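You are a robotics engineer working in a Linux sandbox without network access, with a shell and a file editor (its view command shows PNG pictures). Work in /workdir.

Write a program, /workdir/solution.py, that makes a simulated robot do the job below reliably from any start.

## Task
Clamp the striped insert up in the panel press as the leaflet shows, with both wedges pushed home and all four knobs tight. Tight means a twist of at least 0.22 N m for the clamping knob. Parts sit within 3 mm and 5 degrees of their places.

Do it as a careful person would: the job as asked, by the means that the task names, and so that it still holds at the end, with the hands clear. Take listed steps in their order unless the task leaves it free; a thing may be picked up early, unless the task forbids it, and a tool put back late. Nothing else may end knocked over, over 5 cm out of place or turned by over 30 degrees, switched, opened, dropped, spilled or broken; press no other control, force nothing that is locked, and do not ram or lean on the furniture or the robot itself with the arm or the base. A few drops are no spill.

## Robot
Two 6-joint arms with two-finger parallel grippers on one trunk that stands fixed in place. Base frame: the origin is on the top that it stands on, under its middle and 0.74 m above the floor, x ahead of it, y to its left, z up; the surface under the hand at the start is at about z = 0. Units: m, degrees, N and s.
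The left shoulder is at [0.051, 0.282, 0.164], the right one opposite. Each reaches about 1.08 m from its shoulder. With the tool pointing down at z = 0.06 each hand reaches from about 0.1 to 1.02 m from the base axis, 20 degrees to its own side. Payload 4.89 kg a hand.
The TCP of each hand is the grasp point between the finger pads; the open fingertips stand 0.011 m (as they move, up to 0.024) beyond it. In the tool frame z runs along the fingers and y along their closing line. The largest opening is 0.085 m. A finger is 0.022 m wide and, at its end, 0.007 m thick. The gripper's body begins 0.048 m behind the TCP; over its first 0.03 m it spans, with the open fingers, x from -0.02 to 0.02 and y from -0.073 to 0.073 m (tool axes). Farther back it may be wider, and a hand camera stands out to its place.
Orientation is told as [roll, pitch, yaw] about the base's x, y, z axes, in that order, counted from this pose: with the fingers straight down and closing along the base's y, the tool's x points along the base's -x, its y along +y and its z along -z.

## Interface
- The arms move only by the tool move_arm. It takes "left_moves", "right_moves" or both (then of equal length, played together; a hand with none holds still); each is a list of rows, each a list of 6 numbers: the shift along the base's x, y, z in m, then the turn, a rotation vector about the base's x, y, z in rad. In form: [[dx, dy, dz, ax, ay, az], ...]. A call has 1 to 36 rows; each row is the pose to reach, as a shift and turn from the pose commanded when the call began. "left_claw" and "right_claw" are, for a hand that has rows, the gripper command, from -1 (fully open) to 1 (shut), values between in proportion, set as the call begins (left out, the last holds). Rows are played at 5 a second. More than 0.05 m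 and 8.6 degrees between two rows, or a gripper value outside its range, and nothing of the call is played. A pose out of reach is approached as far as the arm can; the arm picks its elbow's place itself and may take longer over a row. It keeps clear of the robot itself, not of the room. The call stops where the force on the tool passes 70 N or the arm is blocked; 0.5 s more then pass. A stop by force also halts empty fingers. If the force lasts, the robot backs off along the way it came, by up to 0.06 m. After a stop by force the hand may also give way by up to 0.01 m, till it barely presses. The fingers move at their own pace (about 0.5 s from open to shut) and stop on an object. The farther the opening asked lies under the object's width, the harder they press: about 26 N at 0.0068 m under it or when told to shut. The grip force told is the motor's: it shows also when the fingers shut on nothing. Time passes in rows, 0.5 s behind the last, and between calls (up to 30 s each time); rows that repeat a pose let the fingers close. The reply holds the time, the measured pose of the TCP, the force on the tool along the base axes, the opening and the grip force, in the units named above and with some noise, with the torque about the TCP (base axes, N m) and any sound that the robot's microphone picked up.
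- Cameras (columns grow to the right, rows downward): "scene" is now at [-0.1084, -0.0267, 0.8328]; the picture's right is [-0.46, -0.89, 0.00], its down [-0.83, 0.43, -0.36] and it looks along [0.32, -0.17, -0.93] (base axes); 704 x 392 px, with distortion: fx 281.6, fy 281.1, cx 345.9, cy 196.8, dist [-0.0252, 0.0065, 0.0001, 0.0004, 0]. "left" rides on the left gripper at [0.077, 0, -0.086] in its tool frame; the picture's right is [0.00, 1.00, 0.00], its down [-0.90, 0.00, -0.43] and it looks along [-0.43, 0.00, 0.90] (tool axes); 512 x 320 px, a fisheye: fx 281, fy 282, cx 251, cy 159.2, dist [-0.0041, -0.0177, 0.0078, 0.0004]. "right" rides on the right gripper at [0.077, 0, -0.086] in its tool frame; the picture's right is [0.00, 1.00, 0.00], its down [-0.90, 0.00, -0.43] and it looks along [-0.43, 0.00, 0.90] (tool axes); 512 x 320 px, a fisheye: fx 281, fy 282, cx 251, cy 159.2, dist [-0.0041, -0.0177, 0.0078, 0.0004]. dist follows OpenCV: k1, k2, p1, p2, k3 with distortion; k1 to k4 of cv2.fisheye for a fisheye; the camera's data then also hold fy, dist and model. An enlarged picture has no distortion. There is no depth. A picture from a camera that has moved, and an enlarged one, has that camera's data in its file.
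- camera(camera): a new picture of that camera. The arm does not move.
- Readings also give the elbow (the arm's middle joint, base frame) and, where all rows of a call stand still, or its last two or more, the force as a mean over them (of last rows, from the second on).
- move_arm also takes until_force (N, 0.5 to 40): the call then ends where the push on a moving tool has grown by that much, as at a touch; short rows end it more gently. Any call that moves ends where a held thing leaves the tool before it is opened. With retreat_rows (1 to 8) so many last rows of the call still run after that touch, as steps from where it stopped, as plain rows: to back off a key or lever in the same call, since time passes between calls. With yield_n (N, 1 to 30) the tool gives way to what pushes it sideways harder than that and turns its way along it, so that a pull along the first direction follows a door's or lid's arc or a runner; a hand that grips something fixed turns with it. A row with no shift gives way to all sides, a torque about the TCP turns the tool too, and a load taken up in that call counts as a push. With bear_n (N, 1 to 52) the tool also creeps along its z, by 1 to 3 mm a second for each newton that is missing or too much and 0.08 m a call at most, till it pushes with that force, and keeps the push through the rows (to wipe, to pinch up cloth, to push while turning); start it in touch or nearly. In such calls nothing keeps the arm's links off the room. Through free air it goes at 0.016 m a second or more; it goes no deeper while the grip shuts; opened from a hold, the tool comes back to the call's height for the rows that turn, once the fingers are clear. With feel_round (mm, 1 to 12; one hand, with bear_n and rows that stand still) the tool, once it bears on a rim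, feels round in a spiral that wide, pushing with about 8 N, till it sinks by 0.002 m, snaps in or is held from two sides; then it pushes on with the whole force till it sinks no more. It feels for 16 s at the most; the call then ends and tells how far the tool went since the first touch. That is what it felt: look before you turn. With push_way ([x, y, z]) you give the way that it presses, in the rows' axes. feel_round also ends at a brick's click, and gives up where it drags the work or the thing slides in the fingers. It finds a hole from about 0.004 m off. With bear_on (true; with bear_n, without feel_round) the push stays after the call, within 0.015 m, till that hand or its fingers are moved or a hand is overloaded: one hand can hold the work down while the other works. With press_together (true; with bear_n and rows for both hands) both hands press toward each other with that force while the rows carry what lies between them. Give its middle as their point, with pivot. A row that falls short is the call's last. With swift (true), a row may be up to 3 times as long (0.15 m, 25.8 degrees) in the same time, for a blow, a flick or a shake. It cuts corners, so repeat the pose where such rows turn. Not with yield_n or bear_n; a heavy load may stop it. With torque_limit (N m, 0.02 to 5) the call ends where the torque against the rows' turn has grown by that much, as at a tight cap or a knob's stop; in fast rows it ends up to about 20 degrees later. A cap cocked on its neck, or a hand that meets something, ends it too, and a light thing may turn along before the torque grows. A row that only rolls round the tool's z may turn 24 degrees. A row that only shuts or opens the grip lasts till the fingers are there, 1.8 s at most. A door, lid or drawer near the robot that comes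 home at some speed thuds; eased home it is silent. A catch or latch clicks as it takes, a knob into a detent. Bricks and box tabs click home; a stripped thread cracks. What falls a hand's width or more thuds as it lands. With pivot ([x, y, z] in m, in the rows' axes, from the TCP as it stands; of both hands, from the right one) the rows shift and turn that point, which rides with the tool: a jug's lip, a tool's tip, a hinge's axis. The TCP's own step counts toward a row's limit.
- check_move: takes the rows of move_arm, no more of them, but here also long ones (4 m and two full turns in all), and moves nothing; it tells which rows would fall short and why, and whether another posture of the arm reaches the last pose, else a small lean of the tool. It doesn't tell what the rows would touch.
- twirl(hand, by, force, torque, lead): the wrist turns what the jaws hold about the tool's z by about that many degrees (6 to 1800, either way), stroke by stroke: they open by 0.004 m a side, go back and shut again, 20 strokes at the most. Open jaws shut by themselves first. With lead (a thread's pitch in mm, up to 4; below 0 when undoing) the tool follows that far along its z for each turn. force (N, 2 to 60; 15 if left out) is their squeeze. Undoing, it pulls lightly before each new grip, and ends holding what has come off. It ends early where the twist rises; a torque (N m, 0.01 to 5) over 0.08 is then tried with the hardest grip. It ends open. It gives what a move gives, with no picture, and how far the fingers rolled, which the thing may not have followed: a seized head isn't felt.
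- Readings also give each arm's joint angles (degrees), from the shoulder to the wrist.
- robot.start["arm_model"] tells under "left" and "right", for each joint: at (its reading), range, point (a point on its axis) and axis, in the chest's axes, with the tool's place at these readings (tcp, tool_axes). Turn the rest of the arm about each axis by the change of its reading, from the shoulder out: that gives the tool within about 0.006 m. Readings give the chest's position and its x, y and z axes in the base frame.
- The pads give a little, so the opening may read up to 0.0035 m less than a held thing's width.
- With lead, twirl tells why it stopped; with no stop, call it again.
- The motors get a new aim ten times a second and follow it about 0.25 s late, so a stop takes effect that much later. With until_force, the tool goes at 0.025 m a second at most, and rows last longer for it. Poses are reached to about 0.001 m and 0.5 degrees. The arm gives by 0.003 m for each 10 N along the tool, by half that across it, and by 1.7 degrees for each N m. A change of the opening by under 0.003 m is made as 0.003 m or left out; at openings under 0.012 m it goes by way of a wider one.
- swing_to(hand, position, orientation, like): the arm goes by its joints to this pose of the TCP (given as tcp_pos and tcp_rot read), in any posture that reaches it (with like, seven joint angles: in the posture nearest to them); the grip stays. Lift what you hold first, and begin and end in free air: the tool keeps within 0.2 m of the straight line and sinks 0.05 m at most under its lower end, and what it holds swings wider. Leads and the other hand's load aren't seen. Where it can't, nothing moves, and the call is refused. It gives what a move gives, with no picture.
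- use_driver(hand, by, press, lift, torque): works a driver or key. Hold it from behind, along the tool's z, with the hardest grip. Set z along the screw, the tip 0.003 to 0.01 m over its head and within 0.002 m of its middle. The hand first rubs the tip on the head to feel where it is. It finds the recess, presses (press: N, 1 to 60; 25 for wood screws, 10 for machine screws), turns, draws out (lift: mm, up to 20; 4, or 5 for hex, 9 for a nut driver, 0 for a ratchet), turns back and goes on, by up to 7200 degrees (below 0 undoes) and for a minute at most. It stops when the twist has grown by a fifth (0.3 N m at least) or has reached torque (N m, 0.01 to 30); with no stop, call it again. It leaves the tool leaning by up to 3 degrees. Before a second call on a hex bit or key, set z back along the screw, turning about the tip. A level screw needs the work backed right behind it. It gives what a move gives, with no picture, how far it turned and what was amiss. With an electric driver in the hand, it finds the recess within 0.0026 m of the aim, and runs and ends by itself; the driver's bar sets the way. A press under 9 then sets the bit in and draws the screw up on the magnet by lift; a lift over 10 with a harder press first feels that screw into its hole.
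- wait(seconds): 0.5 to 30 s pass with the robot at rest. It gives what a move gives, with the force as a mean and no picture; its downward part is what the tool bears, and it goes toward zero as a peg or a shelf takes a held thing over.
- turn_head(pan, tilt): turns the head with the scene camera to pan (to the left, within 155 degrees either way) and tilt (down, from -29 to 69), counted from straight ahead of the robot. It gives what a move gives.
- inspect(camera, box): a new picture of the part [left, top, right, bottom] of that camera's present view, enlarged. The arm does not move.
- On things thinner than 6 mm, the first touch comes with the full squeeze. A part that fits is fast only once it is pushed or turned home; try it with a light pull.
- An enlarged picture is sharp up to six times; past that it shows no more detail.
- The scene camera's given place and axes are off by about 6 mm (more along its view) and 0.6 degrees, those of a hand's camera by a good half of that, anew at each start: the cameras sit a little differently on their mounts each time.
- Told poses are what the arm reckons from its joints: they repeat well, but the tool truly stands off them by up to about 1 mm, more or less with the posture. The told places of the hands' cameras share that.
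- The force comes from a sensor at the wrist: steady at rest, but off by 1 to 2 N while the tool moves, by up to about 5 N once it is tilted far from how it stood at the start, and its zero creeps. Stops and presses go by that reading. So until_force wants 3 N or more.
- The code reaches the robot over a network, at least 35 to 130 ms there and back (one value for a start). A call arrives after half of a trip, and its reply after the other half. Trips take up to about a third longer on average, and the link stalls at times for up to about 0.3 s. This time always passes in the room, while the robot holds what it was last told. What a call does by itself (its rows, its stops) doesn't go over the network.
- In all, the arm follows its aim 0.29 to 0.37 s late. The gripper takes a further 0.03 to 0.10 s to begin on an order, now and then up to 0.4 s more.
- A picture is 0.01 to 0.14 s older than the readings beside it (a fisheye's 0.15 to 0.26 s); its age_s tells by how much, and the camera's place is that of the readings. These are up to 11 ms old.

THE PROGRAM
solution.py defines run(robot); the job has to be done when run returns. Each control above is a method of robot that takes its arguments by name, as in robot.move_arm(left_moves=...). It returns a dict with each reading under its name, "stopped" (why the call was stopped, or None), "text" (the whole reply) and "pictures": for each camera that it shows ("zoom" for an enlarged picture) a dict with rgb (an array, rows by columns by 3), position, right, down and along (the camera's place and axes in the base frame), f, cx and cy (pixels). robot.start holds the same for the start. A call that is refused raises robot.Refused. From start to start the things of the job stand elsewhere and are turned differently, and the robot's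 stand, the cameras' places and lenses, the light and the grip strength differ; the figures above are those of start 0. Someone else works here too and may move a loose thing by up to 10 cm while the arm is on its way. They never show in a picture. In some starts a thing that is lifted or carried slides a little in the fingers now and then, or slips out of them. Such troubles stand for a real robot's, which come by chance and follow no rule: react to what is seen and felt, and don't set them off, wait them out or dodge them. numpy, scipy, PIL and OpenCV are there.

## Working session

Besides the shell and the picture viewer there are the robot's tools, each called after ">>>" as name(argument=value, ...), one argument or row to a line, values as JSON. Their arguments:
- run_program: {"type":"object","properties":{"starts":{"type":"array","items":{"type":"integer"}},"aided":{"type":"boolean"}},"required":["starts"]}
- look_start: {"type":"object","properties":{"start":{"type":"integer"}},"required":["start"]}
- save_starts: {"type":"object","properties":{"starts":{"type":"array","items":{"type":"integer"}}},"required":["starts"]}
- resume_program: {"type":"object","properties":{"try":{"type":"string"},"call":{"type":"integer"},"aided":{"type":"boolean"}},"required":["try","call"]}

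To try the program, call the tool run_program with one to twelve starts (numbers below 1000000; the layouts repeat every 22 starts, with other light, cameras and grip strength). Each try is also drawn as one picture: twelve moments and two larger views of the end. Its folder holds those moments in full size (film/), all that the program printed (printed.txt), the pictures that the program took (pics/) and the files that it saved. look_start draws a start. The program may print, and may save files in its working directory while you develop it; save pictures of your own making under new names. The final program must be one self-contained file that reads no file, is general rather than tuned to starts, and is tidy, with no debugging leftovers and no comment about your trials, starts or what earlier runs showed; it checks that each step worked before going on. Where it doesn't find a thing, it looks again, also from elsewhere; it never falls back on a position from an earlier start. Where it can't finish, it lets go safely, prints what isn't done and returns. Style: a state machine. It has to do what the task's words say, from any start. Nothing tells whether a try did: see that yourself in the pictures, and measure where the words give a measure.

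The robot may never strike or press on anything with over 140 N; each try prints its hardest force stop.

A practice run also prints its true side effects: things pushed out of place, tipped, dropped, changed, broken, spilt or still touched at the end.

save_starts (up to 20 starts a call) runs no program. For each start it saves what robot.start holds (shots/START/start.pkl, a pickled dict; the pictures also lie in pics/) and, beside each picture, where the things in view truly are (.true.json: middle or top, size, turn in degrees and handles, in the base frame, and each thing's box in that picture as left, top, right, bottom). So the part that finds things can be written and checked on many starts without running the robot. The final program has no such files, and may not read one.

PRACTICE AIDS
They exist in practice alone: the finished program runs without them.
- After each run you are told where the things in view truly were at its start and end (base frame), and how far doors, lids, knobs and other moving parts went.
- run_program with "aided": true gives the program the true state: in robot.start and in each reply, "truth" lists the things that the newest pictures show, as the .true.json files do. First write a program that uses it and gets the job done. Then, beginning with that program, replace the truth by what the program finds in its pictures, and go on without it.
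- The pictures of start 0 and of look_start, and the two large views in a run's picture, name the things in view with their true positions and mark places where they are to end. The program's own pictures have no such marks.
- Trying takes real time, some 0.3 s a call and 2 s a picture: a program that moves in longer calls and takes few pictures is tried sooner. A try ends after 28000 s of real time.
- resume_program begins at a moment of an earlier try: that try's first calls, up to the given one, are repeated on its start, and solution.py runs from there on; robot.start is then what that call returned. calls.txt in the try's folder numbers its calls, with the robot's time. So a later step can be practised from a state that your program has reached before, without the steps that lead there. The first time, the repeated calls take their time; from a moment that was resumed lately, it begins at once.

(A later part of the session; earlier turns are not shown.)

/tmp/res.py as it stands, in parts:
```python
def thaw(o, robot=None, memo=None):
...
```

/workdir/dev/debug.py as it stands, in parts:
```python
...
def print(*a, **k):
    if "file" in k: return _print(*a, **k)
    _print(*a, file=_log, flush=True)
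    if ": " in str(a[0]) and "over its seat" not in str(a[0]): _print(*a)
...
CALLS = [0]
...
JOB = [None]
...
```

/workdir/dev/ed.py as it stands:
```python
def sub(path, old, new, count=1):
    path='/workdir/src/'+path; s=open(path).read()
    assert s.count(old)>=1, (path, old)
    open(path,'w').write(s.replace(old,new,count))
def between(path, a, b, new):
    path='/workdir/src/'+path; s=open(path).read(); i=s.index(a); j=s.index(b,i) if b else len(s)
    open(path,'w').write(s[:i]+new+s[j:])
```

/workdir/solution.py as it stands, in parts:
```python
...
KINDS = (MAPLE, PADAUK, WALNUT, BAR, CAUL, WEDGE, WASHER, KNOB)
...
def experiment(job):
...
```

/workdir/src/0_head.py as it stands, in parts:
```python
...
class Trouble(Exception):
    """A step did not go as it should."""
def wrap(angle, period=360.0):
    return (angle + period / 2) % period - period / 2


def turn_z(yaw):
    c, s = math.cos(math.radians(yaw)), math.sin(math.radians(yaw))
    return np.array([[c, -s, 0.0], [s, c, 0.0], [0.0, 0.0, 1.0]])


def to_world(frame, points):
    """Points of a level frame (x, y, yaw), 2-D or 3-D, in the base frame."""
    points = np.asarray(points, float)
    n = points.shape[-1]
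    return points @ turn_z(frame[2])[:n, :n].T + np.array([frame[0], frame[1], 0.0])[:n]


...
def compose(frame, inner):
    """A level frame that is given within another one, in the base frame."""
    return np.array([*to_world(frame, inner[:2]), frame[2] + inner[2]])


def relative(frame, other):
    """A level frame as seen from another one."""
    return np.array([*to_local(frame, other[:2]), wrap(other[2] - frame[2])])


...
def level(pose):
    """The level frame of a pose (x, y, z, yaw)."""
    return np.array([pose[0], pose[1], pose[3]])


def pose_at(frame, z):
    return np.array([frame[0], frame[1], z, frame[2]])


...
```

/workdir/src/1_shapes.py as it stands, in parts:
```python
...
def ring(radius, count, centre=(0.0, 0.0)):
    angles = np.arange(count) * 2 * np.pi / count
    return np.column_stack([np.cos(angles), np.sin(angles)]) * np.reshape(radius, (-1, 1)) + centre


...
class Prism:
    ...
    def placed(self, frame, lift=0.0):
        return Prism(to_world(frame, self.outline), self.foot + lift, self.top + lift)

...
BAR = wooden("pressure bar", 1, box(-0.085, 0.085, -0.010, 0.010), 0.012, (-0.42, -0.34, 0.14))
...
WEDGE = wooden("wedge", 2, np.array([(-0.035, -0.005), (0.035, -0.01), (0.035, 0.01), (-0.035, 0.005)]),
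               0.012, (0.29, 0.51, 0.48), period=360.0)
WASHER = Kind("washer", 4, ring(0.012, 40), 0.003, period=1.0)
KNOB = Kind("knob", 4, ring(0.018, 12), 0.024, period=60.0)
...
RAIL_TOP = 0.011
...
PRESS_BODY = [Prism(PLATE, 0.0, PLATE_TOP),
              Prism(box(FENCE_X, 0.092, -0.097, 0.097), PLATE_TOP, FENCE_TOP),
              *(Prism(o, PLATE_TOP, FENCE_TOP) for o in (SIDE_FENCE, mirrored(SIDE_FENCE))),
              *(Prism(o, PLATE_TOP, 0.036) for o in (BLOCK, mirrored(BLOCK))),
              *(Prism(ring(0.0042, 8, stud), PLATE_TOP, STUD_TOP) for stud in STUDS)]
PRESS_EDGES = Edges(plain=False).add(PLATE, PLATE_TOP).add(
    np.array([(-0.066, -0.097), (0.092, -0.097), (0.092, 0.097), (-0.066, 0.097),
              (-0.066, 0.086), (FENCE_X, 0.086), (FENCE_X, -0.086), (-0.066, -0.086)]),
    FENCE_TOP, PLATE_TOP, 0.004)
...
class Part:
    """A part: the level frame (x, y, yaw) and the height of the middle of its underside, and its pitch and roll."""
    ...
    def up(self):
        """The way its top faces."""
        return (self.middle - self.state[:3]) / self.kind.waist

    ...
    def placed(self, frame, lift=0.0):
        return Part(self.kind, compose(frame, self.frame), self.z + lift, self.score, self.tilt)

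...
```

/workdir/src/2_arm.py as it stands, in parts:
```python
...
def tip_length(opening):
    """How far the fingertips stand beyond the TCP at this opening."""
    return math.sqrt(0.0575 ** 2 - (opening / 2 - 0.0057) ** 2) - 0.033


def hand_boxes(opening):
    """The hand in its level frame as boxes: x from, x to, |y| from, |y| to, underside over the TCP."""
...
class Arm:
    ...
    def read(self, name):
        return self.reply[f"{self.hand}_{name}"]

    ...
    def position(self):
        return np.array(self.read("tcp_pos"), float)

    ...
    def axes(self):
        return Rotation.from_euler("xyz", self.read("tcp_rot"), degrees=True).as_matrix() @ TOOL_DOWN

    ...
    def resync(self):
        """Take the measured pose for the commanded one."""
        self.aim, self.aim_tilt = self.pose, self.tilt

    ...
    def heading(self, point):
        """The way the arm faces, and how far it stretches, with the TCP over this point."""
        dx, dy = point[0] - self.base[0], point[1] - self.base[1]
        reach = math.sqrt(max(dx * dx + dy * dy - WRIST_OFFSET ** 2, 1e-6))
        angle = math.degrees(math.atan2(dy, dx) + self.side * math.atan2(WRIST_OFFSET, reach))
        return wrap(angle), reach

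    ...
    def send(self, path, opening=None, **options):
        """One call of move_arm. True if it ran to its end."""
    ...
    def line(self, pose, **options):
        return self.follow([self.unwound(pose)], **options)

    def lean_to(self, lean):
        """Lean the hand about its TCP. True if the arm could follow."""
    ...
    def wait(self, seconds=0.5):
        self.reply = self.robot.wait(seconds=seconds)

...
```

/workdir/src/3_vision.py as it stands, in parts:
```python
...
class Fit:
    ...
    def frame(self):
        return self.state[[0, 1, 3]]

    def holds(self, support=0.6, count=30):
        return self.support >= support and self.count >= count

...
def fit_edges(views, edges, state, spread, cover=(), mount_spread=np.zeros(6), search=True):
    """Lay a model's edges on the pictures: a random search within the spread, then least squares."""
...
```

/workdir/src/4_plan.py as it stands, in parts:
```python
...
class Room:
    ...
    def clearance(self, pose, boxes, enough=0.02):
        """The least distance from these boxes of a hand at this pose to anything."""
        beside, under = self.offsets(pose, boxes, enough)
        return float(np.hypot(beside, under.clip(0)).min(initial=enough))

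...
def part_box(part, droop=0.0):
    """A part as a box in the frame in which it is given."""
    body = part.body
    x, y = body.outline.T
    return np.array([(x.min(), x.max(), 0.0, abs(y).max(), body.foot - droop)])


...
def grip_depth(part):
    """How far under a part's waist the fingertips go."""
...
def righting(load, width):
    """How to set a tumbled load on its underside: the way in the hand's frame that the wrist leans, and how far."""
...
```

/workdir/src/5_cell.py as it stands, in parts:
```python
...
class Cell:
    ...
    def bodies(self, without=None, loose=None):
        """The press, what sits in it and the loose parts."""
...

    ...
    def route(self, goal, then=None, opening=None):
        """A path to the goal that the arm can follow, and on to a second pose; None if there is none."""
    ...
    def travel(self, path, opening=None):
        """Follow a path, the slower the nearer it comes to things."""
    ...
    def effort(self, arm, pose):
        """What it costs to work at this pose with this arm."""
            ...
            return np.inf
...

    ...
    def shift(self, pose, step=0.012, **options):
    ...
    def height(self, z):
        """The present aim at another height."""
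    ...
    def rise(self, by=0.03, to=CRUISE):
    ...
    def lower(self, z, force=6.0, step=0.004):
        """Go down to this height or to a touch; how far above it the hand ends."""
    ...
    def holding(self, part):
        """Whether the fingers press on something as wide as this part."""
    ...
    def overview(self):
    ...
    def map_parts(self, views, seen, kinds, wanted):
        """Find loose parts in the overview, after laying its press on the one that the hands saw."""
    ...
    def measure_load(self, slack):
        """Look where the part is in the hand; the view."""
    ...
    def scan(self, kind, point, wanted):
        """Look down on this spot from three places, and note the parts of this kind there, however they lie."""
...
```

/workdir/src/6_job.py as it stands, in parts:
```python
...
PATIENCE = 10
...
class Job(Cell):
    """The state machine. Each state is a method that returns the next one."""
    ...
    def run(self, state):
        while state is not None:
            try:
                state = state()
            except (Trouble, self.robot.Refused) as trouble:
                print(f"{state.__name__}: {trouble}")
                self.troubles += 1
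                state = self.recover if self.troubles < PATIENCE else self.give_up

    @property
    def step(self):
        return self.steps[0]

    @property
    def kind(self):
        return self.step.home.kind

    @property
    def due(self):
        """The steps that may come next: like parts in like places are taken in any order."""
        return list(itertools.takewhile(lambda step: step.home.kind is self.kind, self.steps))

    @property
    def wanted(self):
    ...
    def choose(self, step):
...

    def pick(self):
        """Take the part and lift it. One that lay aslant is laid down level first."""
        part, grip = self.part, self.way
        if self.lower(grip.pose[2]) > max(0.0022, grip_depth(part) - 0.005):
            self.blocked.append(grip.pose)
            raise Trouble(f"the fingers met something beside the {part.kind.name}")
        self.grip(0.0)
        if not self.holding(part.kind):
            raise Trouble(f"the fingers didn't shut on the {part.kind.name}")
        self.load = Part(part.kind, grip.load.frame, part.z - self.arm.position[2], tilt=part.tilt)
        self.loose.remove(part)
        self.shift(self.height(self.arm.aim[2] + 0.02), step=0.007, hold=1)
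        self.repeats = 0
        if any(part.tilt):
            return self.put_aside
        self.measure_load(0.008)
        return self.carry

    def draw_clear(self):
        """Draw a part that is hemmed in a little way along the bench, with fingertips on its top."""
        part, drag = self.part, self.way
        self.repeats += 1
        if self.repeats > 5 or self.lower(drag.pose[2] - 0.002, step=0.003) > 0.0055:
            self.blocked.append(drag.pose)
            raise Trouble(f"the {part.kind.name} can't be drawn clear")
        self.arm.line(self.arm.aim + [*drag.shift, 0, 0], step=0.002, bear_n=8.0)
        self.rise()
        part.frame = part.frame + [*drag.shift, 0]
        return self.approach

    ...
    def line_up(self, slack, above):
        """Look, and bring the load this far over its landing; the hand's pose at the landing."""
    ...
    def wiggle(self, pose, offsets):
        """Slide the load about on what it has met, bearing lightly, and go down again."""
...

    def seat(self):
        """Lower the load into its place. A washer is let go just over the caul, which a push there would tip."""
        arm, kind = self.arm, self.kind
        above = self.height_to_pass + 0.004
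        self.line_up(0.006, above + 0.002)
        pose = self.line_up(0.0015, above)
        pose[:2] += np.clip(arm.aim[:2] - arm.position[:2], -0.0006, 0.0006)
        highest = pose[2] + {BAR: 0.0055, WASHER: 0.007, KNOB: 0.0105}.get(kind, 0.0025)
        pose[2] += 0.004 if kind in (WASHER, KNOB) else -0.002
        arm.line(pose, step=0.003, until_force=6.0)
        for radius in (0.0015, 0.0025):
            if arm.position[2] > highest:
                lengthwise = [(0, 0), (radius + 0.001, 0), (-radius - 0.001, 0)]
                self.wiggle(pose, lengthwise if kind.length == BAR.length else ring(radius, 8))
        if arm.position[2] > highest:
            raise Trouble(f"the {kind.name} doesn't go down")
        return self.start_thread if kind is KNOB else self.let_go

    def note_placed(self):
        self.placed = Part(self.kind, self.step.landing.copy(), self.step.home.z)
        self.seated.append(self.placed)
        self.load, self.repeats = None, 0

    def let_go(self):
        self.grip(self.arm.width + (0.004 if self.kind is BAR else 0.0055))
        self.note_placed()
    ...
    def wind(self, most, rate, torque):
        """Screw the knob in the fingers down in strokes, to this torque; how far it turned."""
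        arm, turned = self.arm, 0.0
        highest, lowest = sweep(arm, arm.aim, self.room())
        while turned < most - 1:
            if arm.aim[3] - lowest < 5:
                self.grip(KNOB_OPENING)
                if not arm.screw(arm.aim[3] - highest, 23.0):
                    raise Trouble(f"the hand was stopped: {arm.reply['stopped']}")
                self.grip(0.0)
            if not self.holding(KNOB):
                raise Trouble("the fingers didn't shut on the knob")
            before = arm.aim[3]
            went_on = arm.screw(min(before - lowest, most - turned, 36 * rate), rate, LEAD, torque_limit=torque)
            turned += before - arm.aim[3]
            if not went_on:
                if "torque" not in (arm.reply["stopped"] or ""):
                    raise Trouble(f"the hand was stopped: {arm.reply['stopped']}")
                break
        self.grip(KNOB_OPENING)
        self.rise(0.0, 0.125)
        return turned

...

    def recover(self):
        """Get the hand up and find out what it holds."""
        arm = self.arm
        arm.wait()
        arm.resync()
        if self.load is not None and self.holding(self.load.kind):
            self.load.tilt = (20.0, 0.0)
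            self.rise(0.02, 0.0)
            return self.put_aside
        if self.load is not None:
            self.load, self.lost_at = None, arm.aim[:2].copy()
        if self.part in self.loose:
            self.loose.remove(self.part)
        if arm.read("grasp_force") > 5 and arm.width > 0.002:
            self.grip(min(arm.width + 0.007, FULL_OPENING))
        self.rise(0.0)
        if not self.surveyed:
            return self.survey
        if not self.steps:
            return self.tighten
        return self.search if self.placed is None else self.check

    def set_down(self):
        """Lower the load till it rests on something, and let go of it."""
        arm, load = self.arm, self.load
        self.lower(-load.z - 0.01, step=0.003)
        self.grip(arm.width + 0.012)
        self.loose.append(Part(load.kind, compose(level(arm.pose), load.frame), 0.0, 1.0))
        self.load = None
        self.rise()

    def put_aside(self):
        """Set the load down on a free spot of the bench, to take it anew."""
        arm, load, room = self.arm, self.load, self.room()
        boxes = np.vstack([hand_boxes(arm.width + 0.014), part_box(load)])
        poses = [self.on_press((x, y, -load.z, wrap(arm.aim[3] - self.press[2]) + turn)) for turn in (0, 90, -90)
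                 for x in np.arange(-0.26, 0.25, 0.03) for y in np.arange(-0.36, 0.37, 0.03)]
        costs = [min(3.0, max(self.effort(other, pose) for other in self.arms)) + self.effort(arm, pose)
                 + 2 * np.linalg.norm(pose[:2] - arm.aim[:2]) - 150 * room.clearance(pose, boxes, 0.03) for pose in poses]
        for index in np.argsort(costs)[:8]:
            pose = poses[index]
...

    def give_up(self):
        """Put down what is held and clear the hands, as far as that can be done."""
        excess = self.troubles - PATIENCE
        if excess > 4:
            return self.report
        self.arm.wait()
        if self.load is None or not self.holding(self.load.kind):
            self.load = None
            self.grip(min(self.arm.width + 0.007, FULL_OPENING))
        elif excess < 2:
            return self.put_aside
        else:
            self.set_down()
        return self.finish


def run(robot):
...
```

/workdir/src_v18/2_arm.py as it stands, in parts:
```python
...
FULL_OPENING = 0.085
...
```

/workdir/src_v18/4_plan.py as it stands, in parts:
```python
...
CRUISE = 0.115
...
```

```bash
cd /workdir && PYTHONPATH=dev python3 - <<'EOF'
from ed import *
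between('6_job.py', '    def pick(self):', '    def draw_clear(self):', '''    def pick(self):
        """Take the part and lift it. One that lay aslant or tumbled is laid down level first.

        A washer is not squeezed hard, and the fingers feel for what it lies on, or they would ride up over it.
        """
        arm, part, grip = self.arm, self.part, self.way
        kind = part.kind
        short = self.lower(grip.pose[2])
        if short > max(0.0022, kind.height - kind.waist + grip_depth(part) - 0.005):
            self.blocked.append(grip.pose)
            raise Trouble(f"the fingers met something beside the {kind.name}")
        if kind is WASHER and part.z != RAIL_TOP and not any(part.tilt):
            self.lower(grip.pose[2] - 0.004, 4.0, 0.001)
            arm.send([self.height(arm.position[2] + tip_length(kind.width) - tip_length(arm.width) + 0.0002)] * 2)
        self.grip(kind.width - 0.002 if kind is WASHER else 0.0)
        if not self.holding(part):
            raise Trouble(f"the fingers didn't shut on the {kind.name}")
        self.load = Part(kind, grip.load.frame, part.z - arm.position[2], tilt=part.tilt)
        self.loose.remove(part)
        self.shift(self.height(arm.aim[2] + 0.02), step=0.007, hold=1)
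        self.repeats = 0
        if any(part.tilt):
            self.troubles += 1
            return self.put_aside
        self.measure_load(0.008)
        return self.carry

''')
between('6_job.py', '    def seat(self):', '    def note_placed', '''    def seat(self):
        """Lower the load into its place.

        A washer is let go just over the caul, which a push there would tip, and the bar
        just over the plate, since only the very fingertip fits in between it and the staves.
        """
        arm, kind = self.arm, self.kind
        above = self.height_to_pass + 0.004
        self.line_up(0.006, above + 0.002)
        pose = self.line_up(0.0015, above)
        pose[:2] += np.clip(arm.aim[:2] - arm.position[:2], -0.0006, 0.0006)
        highest = pose[2] + {BAR: 0.0065, WASHER: 0.007, KNOB: 0.0105}.get(kind, 0.0025)
        pose[2] += 0.004 if kind in (BAR, WASHER, KNOB) else -0.002
        arm.line(pose, step=0.003, until_force=6.0)
        for radius in (0.0015, 0.0025):
            if arm.position[2] > highest and self.holding(self.load):
                lengthwise = [(0, 0), (radius + 0.001, 0), (-radius - 0.001, 0)]
                self.wiggle(pose, lengthwise if kind.length == BAR.length else ring(radius, 8))
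        if not self.holding(self.load):
            raise Trouble(f"the {kind.name} has left the fingers")
        if arm.position[2] > highest:
            raise Trouble(f"the {kind.name} doesn't go down")
        return self.start_thread if kind is KNOB else self.let_go

''')
sub('6_job.py', 'if not self.holding(KNOB):', 'if not self.holding(self.slack_knobs[0]):')
between('6_job.py', '    def recover(self):', '    def give_up(self):', '''    def recover(self):
        """Get the hand up and find out what it holds."""
        arm = self.arm
        arm.wait()
        arm.resync()
        if self.load is not None and self.holding(self.load):
            if not self.load.tumbled:
                self.load.tilt = (20.0, 0.0)
            self.rise(0.02, 0.0 if not arm.lean.any() else CRUISE)
            return self.put_aside
        if self.load is not None:
            self.load, self.lost_at = None, arm.aim[:2].copy()
        if self.part in self.loose:
            self.loose.remove(self.part)
        if arm.read("grasp_force") > 5 and arm.width > 0.002:
            self.grip(min(arm.width + 0.007, FULL_OPENING))
        self.rise(0.0)
        if not self.surveyed:
            return self.survey
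        if not self.steps:
            return self.tighten
        return self.search if self.placed is None else self.check

    def set_down(self):
        """Lower the load till it rests on something, let go of it and draw the fingers back."""
        arm, load = self.arm, self.load
        lean = np.linalg.norm(arm.lean)
        self.lower(max(0.015, 0.056 * math.sin(lean) - 0.07 * math.cos(lean)), step=0.003)
        self.grip(arm.width + 0.012)
        self.load, self.lost_at = None, arm.position[:2] + 0.02 * arm.axes[:2, 2]
        if not load.tumbled and not lean:
            self.loose.append(Part(load.kind, compose(level(arm.pose), load.frame), 0.0, 1.0))
        self.shift(arm.aim - [*(0.035 * arm.axes[:, 2]), 0.0], step=0.006)
        self.rise()

    def free_spots(self, sides):
        """Poses on the bench with room for the load, and for the hand to lean to one of these sides; best first."""
        arm, room, spots = self.arm, self.room(), []
        boxes = np.vstack([hand_boxes(arm.width + 0.014), part_box(self.load)])
        for spot in itertools.product(np.arange(-0.26, 0.25, 0.03), np.arange(-0.36, 0.37, 0.03)):
            point = to_world(self.press, spot)
            (heading, reach), near = arm.heading(point), room.near(point, 0.35)
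            ways = [(heading + turn - side, side) for turn in (0, 35, -35) for side in sides]
            for yaw, side in ways or [(arm.aim[3] + turn, None) for turn in (0, 90, -90)]:
                pose = np.array([*point, tip_length(arm.width) + 0.002, yaw])
                cost = (self.effort(arm, pose) + min(3.0, max(self.effort(other, pose) for other in self.arms))
                        + 2 * np.linalg.norm(point - arm.aim[:2]) + 20 * bool(ways) * max(0, 0.28 - reach, reach - 0.5))
                space = near.clearance(pose, boxes, 0.03) if cost < np.inf else 0.0
                if ways and space > 0.006:
                    lane = pose_at((*point, yaw + side), 0.0)
                    on_bench = abs(to_world(level(lane), (0.31, 0.0))[1]) < 0.5
                    space = min(space, 0.004 + near.clearance(lane, LEANING_HAND) * on_bench)
                if space > 0.006:
                    spots.append((cost - 150 * space, pose, side))
        return [spot[1:] for spot in sorted(spots, key=lambda spot: spot[0])]

    def put_aside(self):
        """Set the load down on a free spot of the bench, to take it anew; a tumbled one with the hand leaning."""
        arm, tried = self.arm, list(self.blocked)
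        sides, angle = righting(self.load, arm.width)
        for pose, side in self.free_spots(sides):
            if len(tried) > len(self.blocked) + 12 or any(np.hypot(*(pose - other)[:2]) < 0.05 for other in tried):
                continue
            tried.append(pose)
            path = self.route(pose + [0, 0, 0.06 if sides else 0.045, 0], pose)
            if path:
                self.travel(path)
                if sides and not arm.lean_to(math.radians(angle) * turn_z(pose[3] + side)[:, 1]):
                    self.blocked.append(pose)
                    raise Trouble("the hand can't lean over here")
                self.set_down()
                if self.troubles >= PATIENCE:
                    return self.finish
                return self.search if self.missing else self.approach
        raise Trouble(f"there is no room to set the {self.load.kind.name} down")

    def lies_ready(self, step, part):
        """Whether a loose part lies in this step's place, or needs no more than the usual push to get there."""
        home = step.home
        x, y, yaw = relative(self.press, part.frame) - home.frame
        if part.kind is WEDGE:
            near = abs(x) < 0.006 and -0.008 < y * np.sign(home.frame[1]) < 0.05
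        elif part.kind.length == BAR.length:
            near = -0.04 < x < 0.002 and abs(y) < 0.002
        else:
            near = math.hypot(x, y) < 0.002
        return near and abs(wrap(yaw, part.kind.period)) < 8 and abs(part.z - home.z) < 0.003 and part.up[2] > 0.995

    def search(self):
        """Find a missing part again: near where it was, on the press, in a new overview, then all over the bench."""
        kind = self.kind
        if self.lost_at is not None:
            self.scan(kind, self.lost_at, self.wanted)
            for spot in (self.lost_at, self.press[:2]):
                if self.missing:
                    self.scan(kind, spot, self.wanted)
        for step, part in itertools.product(self.due, self.at_hand):
            if kind is not KNOB and self.lies_ready(step, part):
                self.choose(step)
                self.loose.remove(part)
                self.note_placed()
                self.placed.frame = relative(self.press, part.frame)
                return self.check
        if not self.at_hand:
            views = self.overview()
            seen = fit_edges(views, PRESS_EDGES, self.scene_press.state, [0.001, 0.001, 0.001, 0.2, 0, 0],
                             self.bodies()[len(PRESS_BODY):])
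            self.map_parts(views, seen, [kind], self.wanted)
        for spot in itertools.product((0.0, -0.22, 0.22), (0.0, -0.2, 0.2, -0.4, 0.4)):
            if not self.at_hand:
                self.scan(kind, to_world(self.press, spot), self.wanted)
        if not self.at_hand:
            self.troubles += 3
            self.vacant = []
            raise Trouble(f"no {kind.name} is in sight")
        return self.approach

''')
sub('6_job.py', 'not self.holding(self.load.kind)', 'not self.holding(self.load)')
sub('6_job.py', '''    @property
    def height_to_pass''', '''    @property
    def missing(self):
        """Whether a part of the kind that is due is unaccounted for."""
        return len(self.at_hand) < self.wanted.count(self.kind)

    @property
    def height_to_pass''')
EOF
./build.sh && python3 dev/lint.py; sed -i 's/ALL_ROUND.get(part.kind, part.kind.edges)/part.edges/' dev/*.py
```

```text
2150 lines; long: [857, 865, 902, 1893]
```

```bash
cd /workdir && (timeout 550 python3 dev/t_scan.py '018_start1[3458]' 'wedge' 2>&1 | cut -c1-230)
```

```text
11 scans
018_start13:304 wedge 36s ok tilt 161 -> [-16. -11.] s0.92 e3.3
018_start13:318 wedge 39s ok tilt 161 -> [-15.   5.] s1.00 e1.1
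018_start13:386 wedge 3s ok tilt 28 -> [28.  0.] s0.99 e1.4
018_start15:271 wedge 34s ok tilt 163 -> [ -0. -14.] s0.98 e1.0
018_start15:347 wedge 51s ok tilt 180 -> [0. 0.] s0.97 e0.4
018_start18:404 wedge 26s ok tilt 10 -> [ -2. -18.] s1.00 e1.1
```

```bash
cd /workdir && PYTHONPATH=dev python3 - <<'EOF'
from ed import *
sub('6_job.py', '''            self.lower(grip.pose[2] - 0.004, 4.0, 0.001)
            arm.send([self.height(arm.position[2] + tip_length(kind.width) - tip_length(arm.width) + 0.0002)] * 2)
''', '''            self.lower(grip.pose[2] - 0.004, 4.0, 0.001)
            skimming = arm.position[2] + tip_length(kind.width) - tip_length(arm.width) + 0.0002
            arm.send([self.height(skimming if arm.reply["stopped"] else grip.pose[2])] * 2)
''')
EOF
cat > resume.py <<'EOF'
# python3 resume.py runs/X/state_N_name.pkl [more states] [extra.py]: builds a solution.py that goes on from the state that matches
import sys,os,base64,zlib,re
S=[]
for f in [a for a in sys.argv[1:] if a.endswith('.pkl')]:
    n,name=re.search(r'state_(\d+)_(\w+)\.pkl',f).groups()
    S.append((int(n),name,base64.b64encode(zlib.compress(open(f,'rb').read())).decode())); print(f.split('/')[-2],'resume at call',n)
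open('/tmp/res.py','w').write(open('/workdir/dev/thaw.py').read()+f"""
import base64, zlib
STATES = {S!r}
def _run(robot):
    jobs = [(thaw(pickle.loads(zlib.decompress(base64.b64decode(b))), robot), n, name) for n, name, b in STATES]
    job, CALLS[0], name = min(jobs, key=lambda j: abs(j[0].arm.reply["t"] - robot.start["t"]) + 1000 * np.linalg.norm(j[0].arm.position - robot.start[j[0].arm.hand + "_tcp_pos"])) if len(jobs) > 1 else jobs[0]
    JOB[0] = job
    if 'experiment' in globals(): return experiment(job)
    job.run(getattr(job, name))
""")
os.system('/workdir/build.sh /workdir/dev/debug.py /tmp/res.py '+' '.join(a for a in sys.argv[1:] if a.endswith('.py')))
EOF
cat > dev/stop.py <<'EOF'

# ---- development only: stop after a few steps or troubles
CHANCE = {k.name: 0.0 for k in KINDS}
_tick = Job.tick_off
LEFT = [1]
def tick_off(self):
    nxt = _tick(self); LEFT[0] -= 1
    return nxt if LEFT[0] > 0 else None
Job.tick_off = tick_off
Job.run_down = lambda self: None
PATIENCE = 7
EOF
for r in 13 15 18 19 11 16; do echo "== $r"; grep -E "^== search|^[a-z_]+: " runs/018_start$r/log.txt | cut -c1-90 | awk '{printf "%s | ", $0} END {print ""}' | sed 's/== search/S/g; s/ cpu [0-9]*//g; s/carry: injected slip/INJ/g' | cut -c1-2300; done
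```

```text
== 13
INJ | S walnut strip call 89 t 186 | carry: the arm was stopped on its way: stopped in row 13 (right hand): the held thing left | S wedge call 301 t 514 | approach: the wedge isn't where it was seen | S wedge call 315 t 536 | INJ | S wedge call 383 t 670 | INJ | S caul call 446 t 765 | INJ | S washer call 508 t 852 | INJ | S washer call 551 t 907 | approach: the washer isn't where it was seen | S washer call 565 t 926 | pick: the fingers didn't shut on the washer | S washer call 596 t 973 | pick: the fingers didn't shut on the washer | S washer call 615 t 997 | pick: the fingers didn't shut on the washer | S washer call 671 t 1070 | pick: the fingers didn't shut on the washer | S washer call 689 t 1094 | INJ | S knob call 733 t 1160 | INJ | S knob call 852 t 1406 | search: no knob is in sight | S knob call 1011 t 1720 | search: no knob is in sight | S knob call 1174 t 2052 | search: no knob is in sight | 
== 15
INJ | S padauk stave call 124 t 273 | INJ | S wedge call 268 t 530 | INJ | S wedge call 344 t 679 | INJ | S caul call 414 t 786 | INJ | S washer call 457 t 850 | INJ | S washer call 519 t 932 | approach: the washer isn't where it was seen | S washer call 533 t 951 | INJ | S knob call 589 t 1042 | INJ | S knob call 740 t 1340 | approach: no hand can get at a knob | S knob call 826 t 1442 | search: no knob is in sight | S knob call 984 t 1765 | search: no knob is in sight | 
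== 18
approach: the padauk stave isn't where it was seen | S padauk stave call 113 t 223 | INJ | S padauk stave call 137 t 260 | seat: the padauk stave doesn't go down | S padauk stave call 186 t 329 | INJ | S walnut strip call 259 t 431 | INJ | S maple stave call 308 t 501 | INJ | S wedge call 401 t 668 | approach: the wedge isn't where it was seen | S wedge call 423 t 707 | approach: the wedge isn't where it was seen | S wedge call 437 t 732 | approach: the wedge isn't where it was seen | S wedge call 451 t 753 | approach: the wedge isn't where it was seen | S wedge call 465 t 775 | approach: the wedge isn't where it was seen | S wedge call 479 t 796 | approach: the wedge isn't where it was seen | S wedge call 493 t 817 | approach: the wedge isn't where it was seen | S wedge call 507 t 838 | approach: the wedge isn't where it was seen | S wedge call 522 t 869 | S wedge call 572 t 962 | approach: the wedge isn't where it was seen | S wedge call 586 t 995 | carry: the arm was stopped on its way: stopped in row 6 (right hand): the held thing left  | S wedge call 617 t 1053 | INJ | S caul call 672 t 1164 | INJ | S caul call 724 t 1242 | approach: the caul isn't where it was seen | S caul call 747 t 1290 | approach: the caul isn't where it was seen | S caul call 770 t 1341 | approach: no hand can get at a caul | S caul call 802 t 1404 | approach: the caul isn't where it was seen | S caul call 853 t 1476 | approach: the caul isn't where it was seen | S caul call 867 t 1502 | approach: the caul isn't where it was seen | S caul call 889 t 1541 | approach: the caul isn't where it was seen | S caul call 1016 t 1850 | approach: the caul isn't where it was seen | S caul call 1048 t 1912 | approach: the caul isn't where it was seen | 
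== 19
approach: no hand can get at a walnut strip | S walnut strip call 143 t 277 | seat: the maple stave doesn't show in the hand as it should | INJ | S pressure bar call 255 t 472 | pick: the hand was stopped: stopped in row 4 (left hand): the held thing left the tool; th | S wedge call 338 t 630 | INJ | S wedge call 363 t 680 | approach: the wedge isn't where it was seen | S wedge call 386 t 733 | approach: no hand can get at a wedge | S wedge call 403 t 771 | approach: the wedge isn't where it was seen | S wedge call 445 t 871 | approach: no hand can get at a wedge | S wedge call 463 t 907 | approach: no hand can get at a wedge | S wedge call 485 t 961 | approach: no hand can get at a wedge | S wedge call 504 t 1004 | approach: no hand can get at a wedge | S wedge call 517 t 1037 | pick: the fingers didn't shut on the wedge | 
== 11
INJ | S maple stave call 65 t 157 | INJ | S walnut strip call 130 t 261 | INJ | S padauk stave call 207 t 362 | INJ | S walnut strip call 271 t 470 | INJ | S pressure bar call 359 t 629 | approach: no hand can get at a pressure bar | S pressure bar call 370 t 646 | approach: no hand can get at a pressure bar | S pressure bar call 381 t 663 | approach: no hand can get at a pressure bar | S pressure bar call 392 t 679 | approach: no hand can get at a pressure bar | S pressure bar call 403 t 695 | approach: no hand can get at a pressure bar | S pressure bar call 414 t 711 | approach: no hand can get at a pressure bar | S pressure bar call 425 t 727 | approach: no hand can get at a pressure bar | S pressure bar call 436 t 743 | approach: no hand can get at a pressure bar | S pressure bar call 447 t 758 | approach: no hand can get at a pressure bar | 
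== 16
INJ | S walnut strip call 98 t 204 | seat: the maple stave doesn't show in the hand as it should | put_aside: there is no room to set the maple stave down | put_aside: there is no room to set the maple stave down | put_aside: there is no room to set the maple stave down | put_aside: there is no room to set the maple stave down | put_aside: there is no room to set the maple stave down | put_aside: there is no room to set the maple stave down | put_aside: there is no room to set the maple stave down | put_aside: there is no room to set the maple stave down | put_aside: there is no room to set the maple stave down | put_aside: there is no room to set the maple stave down | put_aside: there is no room to set the maple stave down | 
```

```bash
cd /workdir && ls runs/018_start16/ | grep -E "state_1[0-9][0-9]_(rec|put)|state_2[0-9][0-9]_(rec|put)" | head -3; python3 resume.py runs/018_start13/state_733_search.pkl runs/018_start15/state_740_search.pkl runs/018_start18/state_724_search.pkl runs/018_start19/state_363_search.pkl runs/018_start11/state_359_search.pkl $(ls runs/018_start16/state_*_put_aside.pkl | head -1) dev/inject.py dev/stop.py; ls -la solution.py
```

```text
state_235_recover.pkl
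state_237_put_aside.pkl
state_254_recover.pkl
018_start13 resume at call 733
018_start15 resume at call 740
018_start18 resume at call 724
018_start19 resume at call 363
018_start11 resume at call 359
018_start16 resume at call 237
-rw-r--r-- 1 agent agent 854711 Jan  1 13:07 solution.py
```

>>> resume_program(
  try="018_start18",
  call=724,
  aided=true,
)

```text
start 18: the program crashed; ended at 1242 s after 1 calls; force stops 0; side effects: none; picture: runs/020_start18/film.png
truly, at the start (base frame, m): maple stave middle [0.141, -0.211, 0.007], turned 110.0 degrees; walnut strip middle [0.266, -0.401, 0.007], turned 90.0 degrees; padauk stave middle [0.309, -0.352, 0.007], turned -90.0 degrees; walnut strip middle [0.354, -0.341, 0.007], turned -90.0 degrees; maple stave middle [0.417, -0.352, 0.007], turned -90.0 degrees; pressure bar middle [0.521, -0.449, 0.006], turned -130.0 degrees; wedge middle [0.367, 0.219, 0.006], turned -150.0 degrees; caul middle [0.269, 0.016, 0.01], turned -90.0 degrees; wedge middle [0.233, 0.338, 0.006], turned 78.0 degrees; caul middle [0.27, 0.089, 0.01], turned 89.0 degrees; thick washer middle [0.199, 0.158, 0.013], turned -95.0 degrees; thick washer middle [0.265, 0.157, 0.013], turned -95.0 degrees; thick washer middle [0.341, 0.159, 0.013], turned -86.0 degrees; thick washer middle [0.395, 0.158, 0.013], turned -85.0 degrees; clamping knob middle [0.109, 0.186, 0.012], turned -88.0 degrees; clamping knob middle [0.071, 0.083, 0.012], turned 142.0 degrees
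truly, at the end (base frame, m): maple stave middle [0.269, -0.12, 0.031], turned -90.0 degrees; walnut strip middle [0.293, -0.119, 0.031], turned 90.0 degrees; padauk stave middle [0.317, -0.12, 0.031], turned -90.0 degrees; walnut strip middle [0.341, -0.119, 0.031], turned -90.0 degrees; maple stave middle [0.365, -0.119, 0.031], turned -90.0 degrees; pressure bar middle [0.242, -0.12, 0.03], turned -90.0 degrees; wedge middle [0.225, -0.054, 0.03], turned 94.0 degrees; caul middle [0.27, 0.033, 0.012], turned -93.0 degrees; wedge middle [0.225, -0.186, 0.03], turned -94.0 degrees; caul middle [0.305, -0.06, 0.048], turned 90.0 degrees; thick washer middle [0.199, 0.158, 0.013], turned -95.0 degrees; thick washer middle [0.265, 0.157, 0.013], turned -95.0 degrees; thick washer middle [0.341, 0.159, 0.013], turned -86.0 degrees; thick washer middle [0.395, 0.158, 0.013], turned -85.0 degrees; clamping knob middle [0.109, 0.186, 0.012], turned -88.0 degrees; clamping knob middle [0.071, 0.083, 0.012], turned 142.0 degrees
Traceback (most recent call last):
  File "solution.py", line 2235, in run
    try: _run(Counted(robot))
         ~~~~^^^^^^^^^^^^^^^^
  File "solution.py", line 2265, in _run
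    job.run(getattr(job, name))
    ~~~~~~~^^^^^^^^^^^^^^^^^^^^
  File "solution.py", line 1634, in run
    state = state()
  File "solution.py", line 2228, in g
    return f(self)
  File "solution.py", line 2108, in search
    self.scan(kind, self.lost_at, self.wanted)
    ~~~~~~~~~^^^^^^^^^^^^^^^^^^^^^^^^^^^^^^^^^
  File "solution.py", line 2306, in scan
    _scan(self, kind, point, wanted)
    ~~~~~^^^^^^^^^^^^^^^^^^^^^^^^^^^
  File "solution.py", line 1553, in scan
    if not self.hover(point, 0.22):
           ~~~~~~~~~~^^^^^^^^^^^^^
  File "solution.py", line 1537, in hover
    return self.reach([grip for grip in grips if room.clearance(grip.pose, boxes) > 0.012], 0.0) is not None
           ~~~~~~~~~~^^^^^^^^^^^^^^^^^^^^^^^^^^^^^^^^^^^^^^^^^^^^^^^^^^^^^^^^^^^^^^^^^^^^^^^^^^^
  File "solution.py", line 1356, in reach
    self.travel(path, grip.opening)
    ~~~~~~~~~~~^^^^^^^^^^^^^^^^^^^^
  File "solution.py", line 2289, in travel
    if RNG[0] is None: RNG[0] = random.Random(int(self.robot.start["pictures"]["scene"]["rgb"].sum()))
                                                  ~~~~~~~~~~~~~~~~~~~~~~~~~~~~^^^^^^^^^
KeyError: 'scene'
```

>>> resume_program(
  try="018_start13",
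  call=733,
  aided=true,
)

```text
start 13: the program crashed; ended at 1160 s after 1 calls; force stops 2, the hardest at 315 N; side effects: none; picture: runs/021_start13/film.png
truly, at the start (base frame, m): maple stave middle [0.201, -0.389, 0.007], turned -87.0 degrees; walnut strip middle [0.133, -0.258, 0.007], turned 105.0 degrees; padauk stave middle [0.285, -0.383, 0.007], turned -102.0 degrees; walnut strip middle [0.348, -0.344, 0.007], turned -88.0 degrees; maple stave middle [0.415, -0.407, 0.007], turned -92.0 degrees; pressure bar middle [0.525, -0.447, 0.006], turned 85.0 degrees; wedge middle [0.503, 0.281, 0.006], turned -143.0 degrees; caul middle [0.322, 0.041, 0.01], turned -98.0 degrees; wedge middle [0.362, 0.248, 0.006], turned 94.0 degrees; caul middle [0.31, 0.102, 0.01], turned -91.0 degrees; thick washer middle [0.219, 0.157, 0.013], turned -94.0 degrees; thick washer middle [0.27, 0.158, 0.013], turned -90.0 degrees; thick washer middle [0.32, 0.161, 0.013], turned -90.0 degrees; thick washer middle [0.39, 0.158, 0.013], turned -90.0 degrees; clamping knob middle [0.114, 0.024, 0.012], turned -36.0 degrees; clamping knob middle [0.392, 0.351, 0.012], turned -40.0 degrees
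truly, at the end (base frame, m): maple stave middle [0.269, -0.12, 0.031], turned -90.0 degrees; walnut strip middle [0.293, -0.12, 0.031], turned 90.0 degrees; padauk stave middle [0.317, -0.12, 0.031], turned -90.0 degrees; walnut strip middle [0.341, -0.12, 0.031], turned -90.0 degrees; maple stave middle [0.365, -0.12, 0.031], turned -90.0 degrees; pressure bar middle [0.242, -0.12, 0.03], turned 90.0 degrees; wedge middle [0.224, -0.186, 0.03], turned -94.0 degrees; caul middle [0.303, -0.18, 0.048], turned 90.0 degrees; wedge middle [0.224, -0.053, 0.03], turned 94.0 degrees; caul middle [0.304, -0.06, 0.048], turned -90.0 degrees; thick washer middle [0.199, -0.18, 0.06], turned -93.0 degrees; thick washer middle [0.408, -0.059, 0.06], turned -91.0 degrees; thick washer middle [0.2, -0.06, 0.06], turned -15.0 degrees; thick washer middle [0.408, -0.18, 0.06], turned -103.0 degrees; clamping knob middle [0.039, 0.275, 0.012], turned 45.0 degrees; clamping knob middle [0.114, 0.024, 0.012], turned -36.0 degrees
Traceback (most recent call last):
  File "solution.py", line 2235, in run
    try: _run(Counted(robot))
         ~~~~^^^^^^^^^^^^^^^^
  File "solution.py", line 2265, in _run
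    job.run(getattr(job, name))
    ~~~~~~~^^^^^^^^^^^^^^^^^^^^
  File "solution.py", line 1634, in run
    state = state()
  File "solution.py", line 2228, in g
    return f(self)
  File "solution.py", line 2108, in search
    self.scan(kind, self.lost_at, self.wanted)
    ~~~~~~~~~^^^^^^^^^^^^^^^^^^^^^^^^^^^^^^^^^
  File "solution.py", line 2306, in scan
    _scan(self, kind, point, wanted)
    ~~~~~^^^^^^^^^^^^^^^^^^^^^^^^^^^
  File "solution.py", line 1553, in scan
    if not self.hover(point, 0.22):
           ~~~~~~~~~~^^^^^^^^^^^^^
  File "solution.py", line 1537, in hover
    return self.reach([grip for grip in grips if room.clearance(grip.pose, boxes) > 0.012], 0.0) is not None
           ~~~~~~~~~~^^^^^^^^^^^^^^^^^^^^^^^^^^^^^^^^^^^^^^^^^^^^^^^^^^^^^^^^^^^^^^^^^^^^^^^^^^^
  File "solution.py", line 1356, in reach
    self.travel(path, grip.opening)
    ~~~~~~~~~~~^^^^^^^^^^^^^^^^^^^^
  File "solution.py", line 2289, in travel
    if RNG[0] is None: RNG[0] = random.Random(int(self.robot.start["pictures"]["scene"]["rgb"].sum()))
                                                  ~~~~~~~~~~~~~~~~~~~~~~~~~~~~^^^^^^^^^
KeyError: 'scene'
```

```bash
cd /workdir && sed -i 's/random.Random(int(self.robot.start\["pictures"\]\["scene"\]\["rgb"\].sum()))/random.Random(int(1e4 * sum(self.robot.start["right_tcp_pos"])) + int(sum(p["rgb"].sum() for p in self.robot.start.get("pictures", {}).values())))/' dev/inject.py && python3 resume.py runs/018_start13/state_733_search.pkl runs/018_start15/state_740_search.pkl runs/018_start18/state_724_search.pkl runs/018_start19/state_363_search.pkl runs/018_start11/state_359_search.pkl runs/018_start16/state_237_put_aside.pkl dev/inject.py dev/stop.py >/dev/null; grep -n "RNG\[0\] is None" solution.py | cut -c1-200
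```

```text
2289:    if RNG[0] is None: RNG[0] = random.Random(int(1e4 * sum(self.robot.start["right_tcp_pos"])) + int(sum(p["rgb"].sum() for p in self.robot.start.get("pictures", {}).values())))
```

>>> resume_program(
  try="018_start18",
  call=724,
  aided=true,
)

```text
start 18: the program ran to its end; ended at 1333 s after 39 calls; force stops 0; side effects: none; picture: runs/022_start18/film.png
truly, at the start (base frame, m): maple stave middle [0.141, -0.211, 0.007], turned 110.0 degrees; walnut strip middle [0.266, -0.401, 0.007], turned 90.0 degrees; padauk stave middle [0.309, -0.352, 0.007], turned -90.0 degrees; walnut strip middle [0.354, -0.341, 0.007], turned -90.0 degrees; maple stave middle [0.417, -0.352, 0.007], turned -90.0 degrees; pressure bar middle [0.521, -0.449, 0.006], turned -130.0 degrees; wedge middle [0.367, 0.219, 0.006], turned -150.0 degrees; caul middle [0.269, 0.016, 0.01], turned -90.0 degrees; wedge middle [0.233, 0.338, 0.006], turned 78.0 degrees; caul middle [0.27, 0.089, 0.01], turned 89.0 degrees; thick washer middle [0.199, 0.158, 0.013], turned -95.0 degrees; thick washer middle [0.265, 0.157, 0.013], turned -95.0 degrees; thick washer middle [0.341, 0.159, 0.013], turned -86.0 degrees; thick washer middle [0.395, 0.158, 0.013], turned -85.0 degrees; clamping knob middle [0.109, 0.186, 0.012], turned -88.0 degrees; clamping knob middle [0.071, 0.083, 0.012], turned 142.0 degrees
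truly, at the end (base frame, m): maple stave middle [0.269, -0.12, 0.031], turned -90.0 degrees; walnut strip middle [0.293, -0.119, 0.031], turned 90.0 degrees; padauk stave middle [0.317, -0.12, 0.031], turned -90.0 degrees; walnut strip middle [0.341, -0.119, 0.031], turned -90.0 degrees; maple stave middle [0.365, -0.119, 0.031], turned -90.0 degrees; pressure bar middle [0.242, -0.12, 0.03], turned -90.0 degrees; wedge middle [0.225, -0.054, 0.03], turned 94.0 degrees; caul middle [0.266, -0.364, 0.012], turned 148.0 degrees; wedge middle [0.225, -0.186, 0.03], turned -94.0 degrees; caul middle [0.305, -0.06, 0.048], turned 90.0 degrees; thick washer middle [0.199, 0.158, 0.013], turned -95.0 degrees; thick washer middle [0.265, 0.157, 0.013], turned -95.0 degrees; thick washer middle [0.341, 0.159, 0.013], turned -86.0 degrees; thick washer middle [0.395, 0.158, 0.013], turned -85.0 degrees; clamping knob middle [0.109, 0.186, 0.012], turned -88.0 degrees; clamping knob middle [0.071, 0.083, 0.012], turned 142.0 degrees
put_aside: the hand can't lean over here
put_aside: there is no room to set the caul down
put_aside: there is no room to set the caul down
put_aside: there is no room to set the caul down
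put_aside: there is no room to set the caul down
put_aside: there is no room to set the caul down
put_aside: there is no room to set the caul down
Not done: not in place: 1 x caul, 4 x washer, 4 x knob; knobs not tight: 4
```

```bash
cd /workdir && grep -v "fit fit_stray" runs/022_start18/log.txt | cut -c1-250 | head -70
```

```text
== search caul call 724 t 1242 cpu 0
   # 726 l 10 [  0.2437  -0.0482   0.22   -45.    ] 0.085  err [ 0.7  0.1 -0.5] [-0.1, -0.2] F [-1.3 -0.1 -0.5] w 0.0851 
   # 727 inspect {'camera': 'left', 'box': [55, 0, 446, 263]}
   # 729 l 4 [  0.2508   0.0154   0.22   -45.    ]   err [-0.1 -0.2 -0.3] [-0.2, -0.2] F [-1.  -1.  -0.5] w 0.0851 
   # 730 inspect {'camera': 'left', 'box': [34, 0, 409, 281]}
   # 732 l 5 [  0.1801  -0.0553   0.22   -45.    ]   err [ 0.4 -0.2 -0.1] [-0.1, -0.2] F [-1.6 -0.1 -0.1] w 0.0851 
   # 733 inspect {'camera': 'left', 'box': [93, 0, 468, 281]}
   scan caul [ 0.2437 -0.0482] found [(array([ 0.2698,  0.0447,  0.0155,  9.0029, -0.0334, 88.3568]), np.float64(0.96))]
   truth [([0.27, 0.033, 0.012], -93.0, 90, [0.0, 0.024]), ([0.305, -0.06, 0.048], 90.0, 0, [0.038, 0.058])]
== approach caul call 733 t 1248 cpu 10
   # 735 l 20 [   0.3089    0.0408    0.1271 -170.9971] 0.034  err [ 0.6 -0.3 -0. ] [0.0, -0.2] F [-1.7 -1.4 -0.4] w 0.0339 
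   # 736 inspect {'camera': 'left', 'box': [65, 0, 418, 302]}
== close_in caul call 736 t 1262 cpu 10
   # 738 l 7 [   0.3075    0.0399    0.0706 -170.9667] 0.034  err [ 0.6 -0.1  0.3] [0.0, -0.2] F [-1.8 -0.6 -0.5] w 0.0339 
== pick caul call 738 t 1265 cpu 10
   # 739 l 8 [   0.3075    0.0399    0.0406 -170.9667]  {'until_force': 6.0} err [ 0.6 -0.2 -0.3] [0.0, -0.2] F [-1.7 -0.5 -0.3] w 0.0339 
   # 740 l 1 [   0.3075    0.0399    0.0406 -170.9667] 0.0  err [ 0.7 -0.2 -0.3] [-0.1, -0.1] F [-1.9 -0.3  0.6] w 0.0198 
   # 741 l 4 [   0.3075    0.0399    0.0606 -170.9667]   err [ 0.5  0.  -0.1] [0.0, -0.1] F [-1.2 -0.1 -1.8] w 0.0198 
== put_aside caul call 741 t 1270 cpu 10
   # 743 l 36 [   0.2873   -0.2735    0.1117 -134.2219]   err [-0.1  0.3  0. ] [0.1, 0.1] F [-1.5 -0.1 -1.4] w 0.0198 
   # 744 l 10 [   0.2838   -0.3287    0.0863 -118.482 ]   err [-0.1  0.4 -0.4] [0.1, -0.2] F [-1.1  0.  -0.8] w 0.0198 
   # 745 check ['row 11, 12, 13, 14, 15 (row 11: joint 3 at its end (1 is at the shoulder); short by 0.00
put_aside: the hand can't lean over here
== recover caul call 745 t 1282 cpu 12
   # 747 l 3 [   0.2838   -0.3283    0.1059 -118.3998]   err [ 0.4 -0.3  0.2] [-0.2, 0.3] F [-1.3 -0.2 -1.8] w 0.0198 
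== put_aside caul call 747 t 1285 cpu 12
put_aside: there is no room to set the caul down
== recover caul call 747 t 1285 cpu 13
   # 749 l 3 [   0.2841   -0.3286    0.1259 -118.3995]   err [ 0.1 -0.1  0.5] [0.1, -0.1] F [-1.1 -0.1 -1.5] w 0.0198 
== put_aside caul call 749 t 1288 cpu 13
put_aside: there is no room to set the caul down
== recover caul call 749 t 1288 cpu 15
   # 751 l 3 [   0.2842   -0.3287    0.1463 -118.3999]   err [-0.4 -0.1  0.4] [0.1, -0.1] F [-1.4  0.2 -1.6] w 0.0198 
== put_aside caul call 751 t 1292 cpu 15
put_aside: there is no room to set the caul down
== recover caul call 751 t 1292 cpu 17
   # 753 l 3 [   0.2838   -0.3288    0.1666 -118.3999]   err [ 0.3  0.3 -0.7] [0.1, -0.1] F [-1.   0.2 -2.1] w 0.0198 
== put_aside caul call 753 t 1296 cpu 17
put_aside: there is no room to set the caul down
== give_up caul call 753 t 1296 cpu 18
== put_aside caul call 754 t 1299 cpu 18
put_aside: there is no room to set the caul down
== give_up caul call 754 t 1299 cpu 20
== put_aside caul call 755 t 1302 cpu 20
put_aside: there is no room to set the caul down
== give_up caul call 755 t 1302 cpu 21
   # 757 l 36 [   0.2838   -0.3288    0.0596 -118.3999]  {'until_force': 6.0} err [-0.1  0.3 -0.4] [0.1, -0.1] F [-1.3 -0.5 -1.2] w 0.0198 
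   # 758 l 15 [   0.2838   -0.3288    0.015  -118.3999]  {'until_force': 6.0} err [-0.1  0.1 25.3] [0.1, -0.1] F [-1.3 -0.8  1.1] w 0.0198 stopped in row 9 (left hand): the force on the tool changed by as much as was asked; the commanded pose now lie
   # 759 l 1 [   0.2837   -0.3287    0.0403 -118.3999] 0.0318  err [ 0.7 -0.2 -0.3] [-0.2, 0.4] F [-1.8 -0.3  0. ] w 0.0323 
   # 760 l 6 [   0.2837   -0.329     0.0753 -118.3999]   err [0.5 0.1 0.1] [-0.1, 0.3] F [-0.9 -0.7 -1.3] w 0.0323 
   # 761 l 5 [   0.2837   -0.329     0.115  -118.3999]   err [ 0.3 -0.   0. ] [-0.2, 0.4] F [-1.4 -0.6 -0.8] w 0.0323 
== finish caul call 761 t 1320 cpu 21
   # 762 l 34 [ 0.4364  0.6176  0.38   46.0024]   err [ 0.3 -0.4  0.3] [-0.5, 0.0] F [-1.3 -0.4 -0.2] w 0.0323 
   # 763 l 24 [ -0.3171   0.6999   0.38   160.    ]   err [ 0.5 -0.3 -0.2] [-0.6, 0.4] F [-0.8  0.2 -0.7] w 0.0323 
== report caul call 763 t 1333 cpu 21
Not done: not in place: 1 x caul, 4 x washer, 4 x knob; knobs not tight: 4
```

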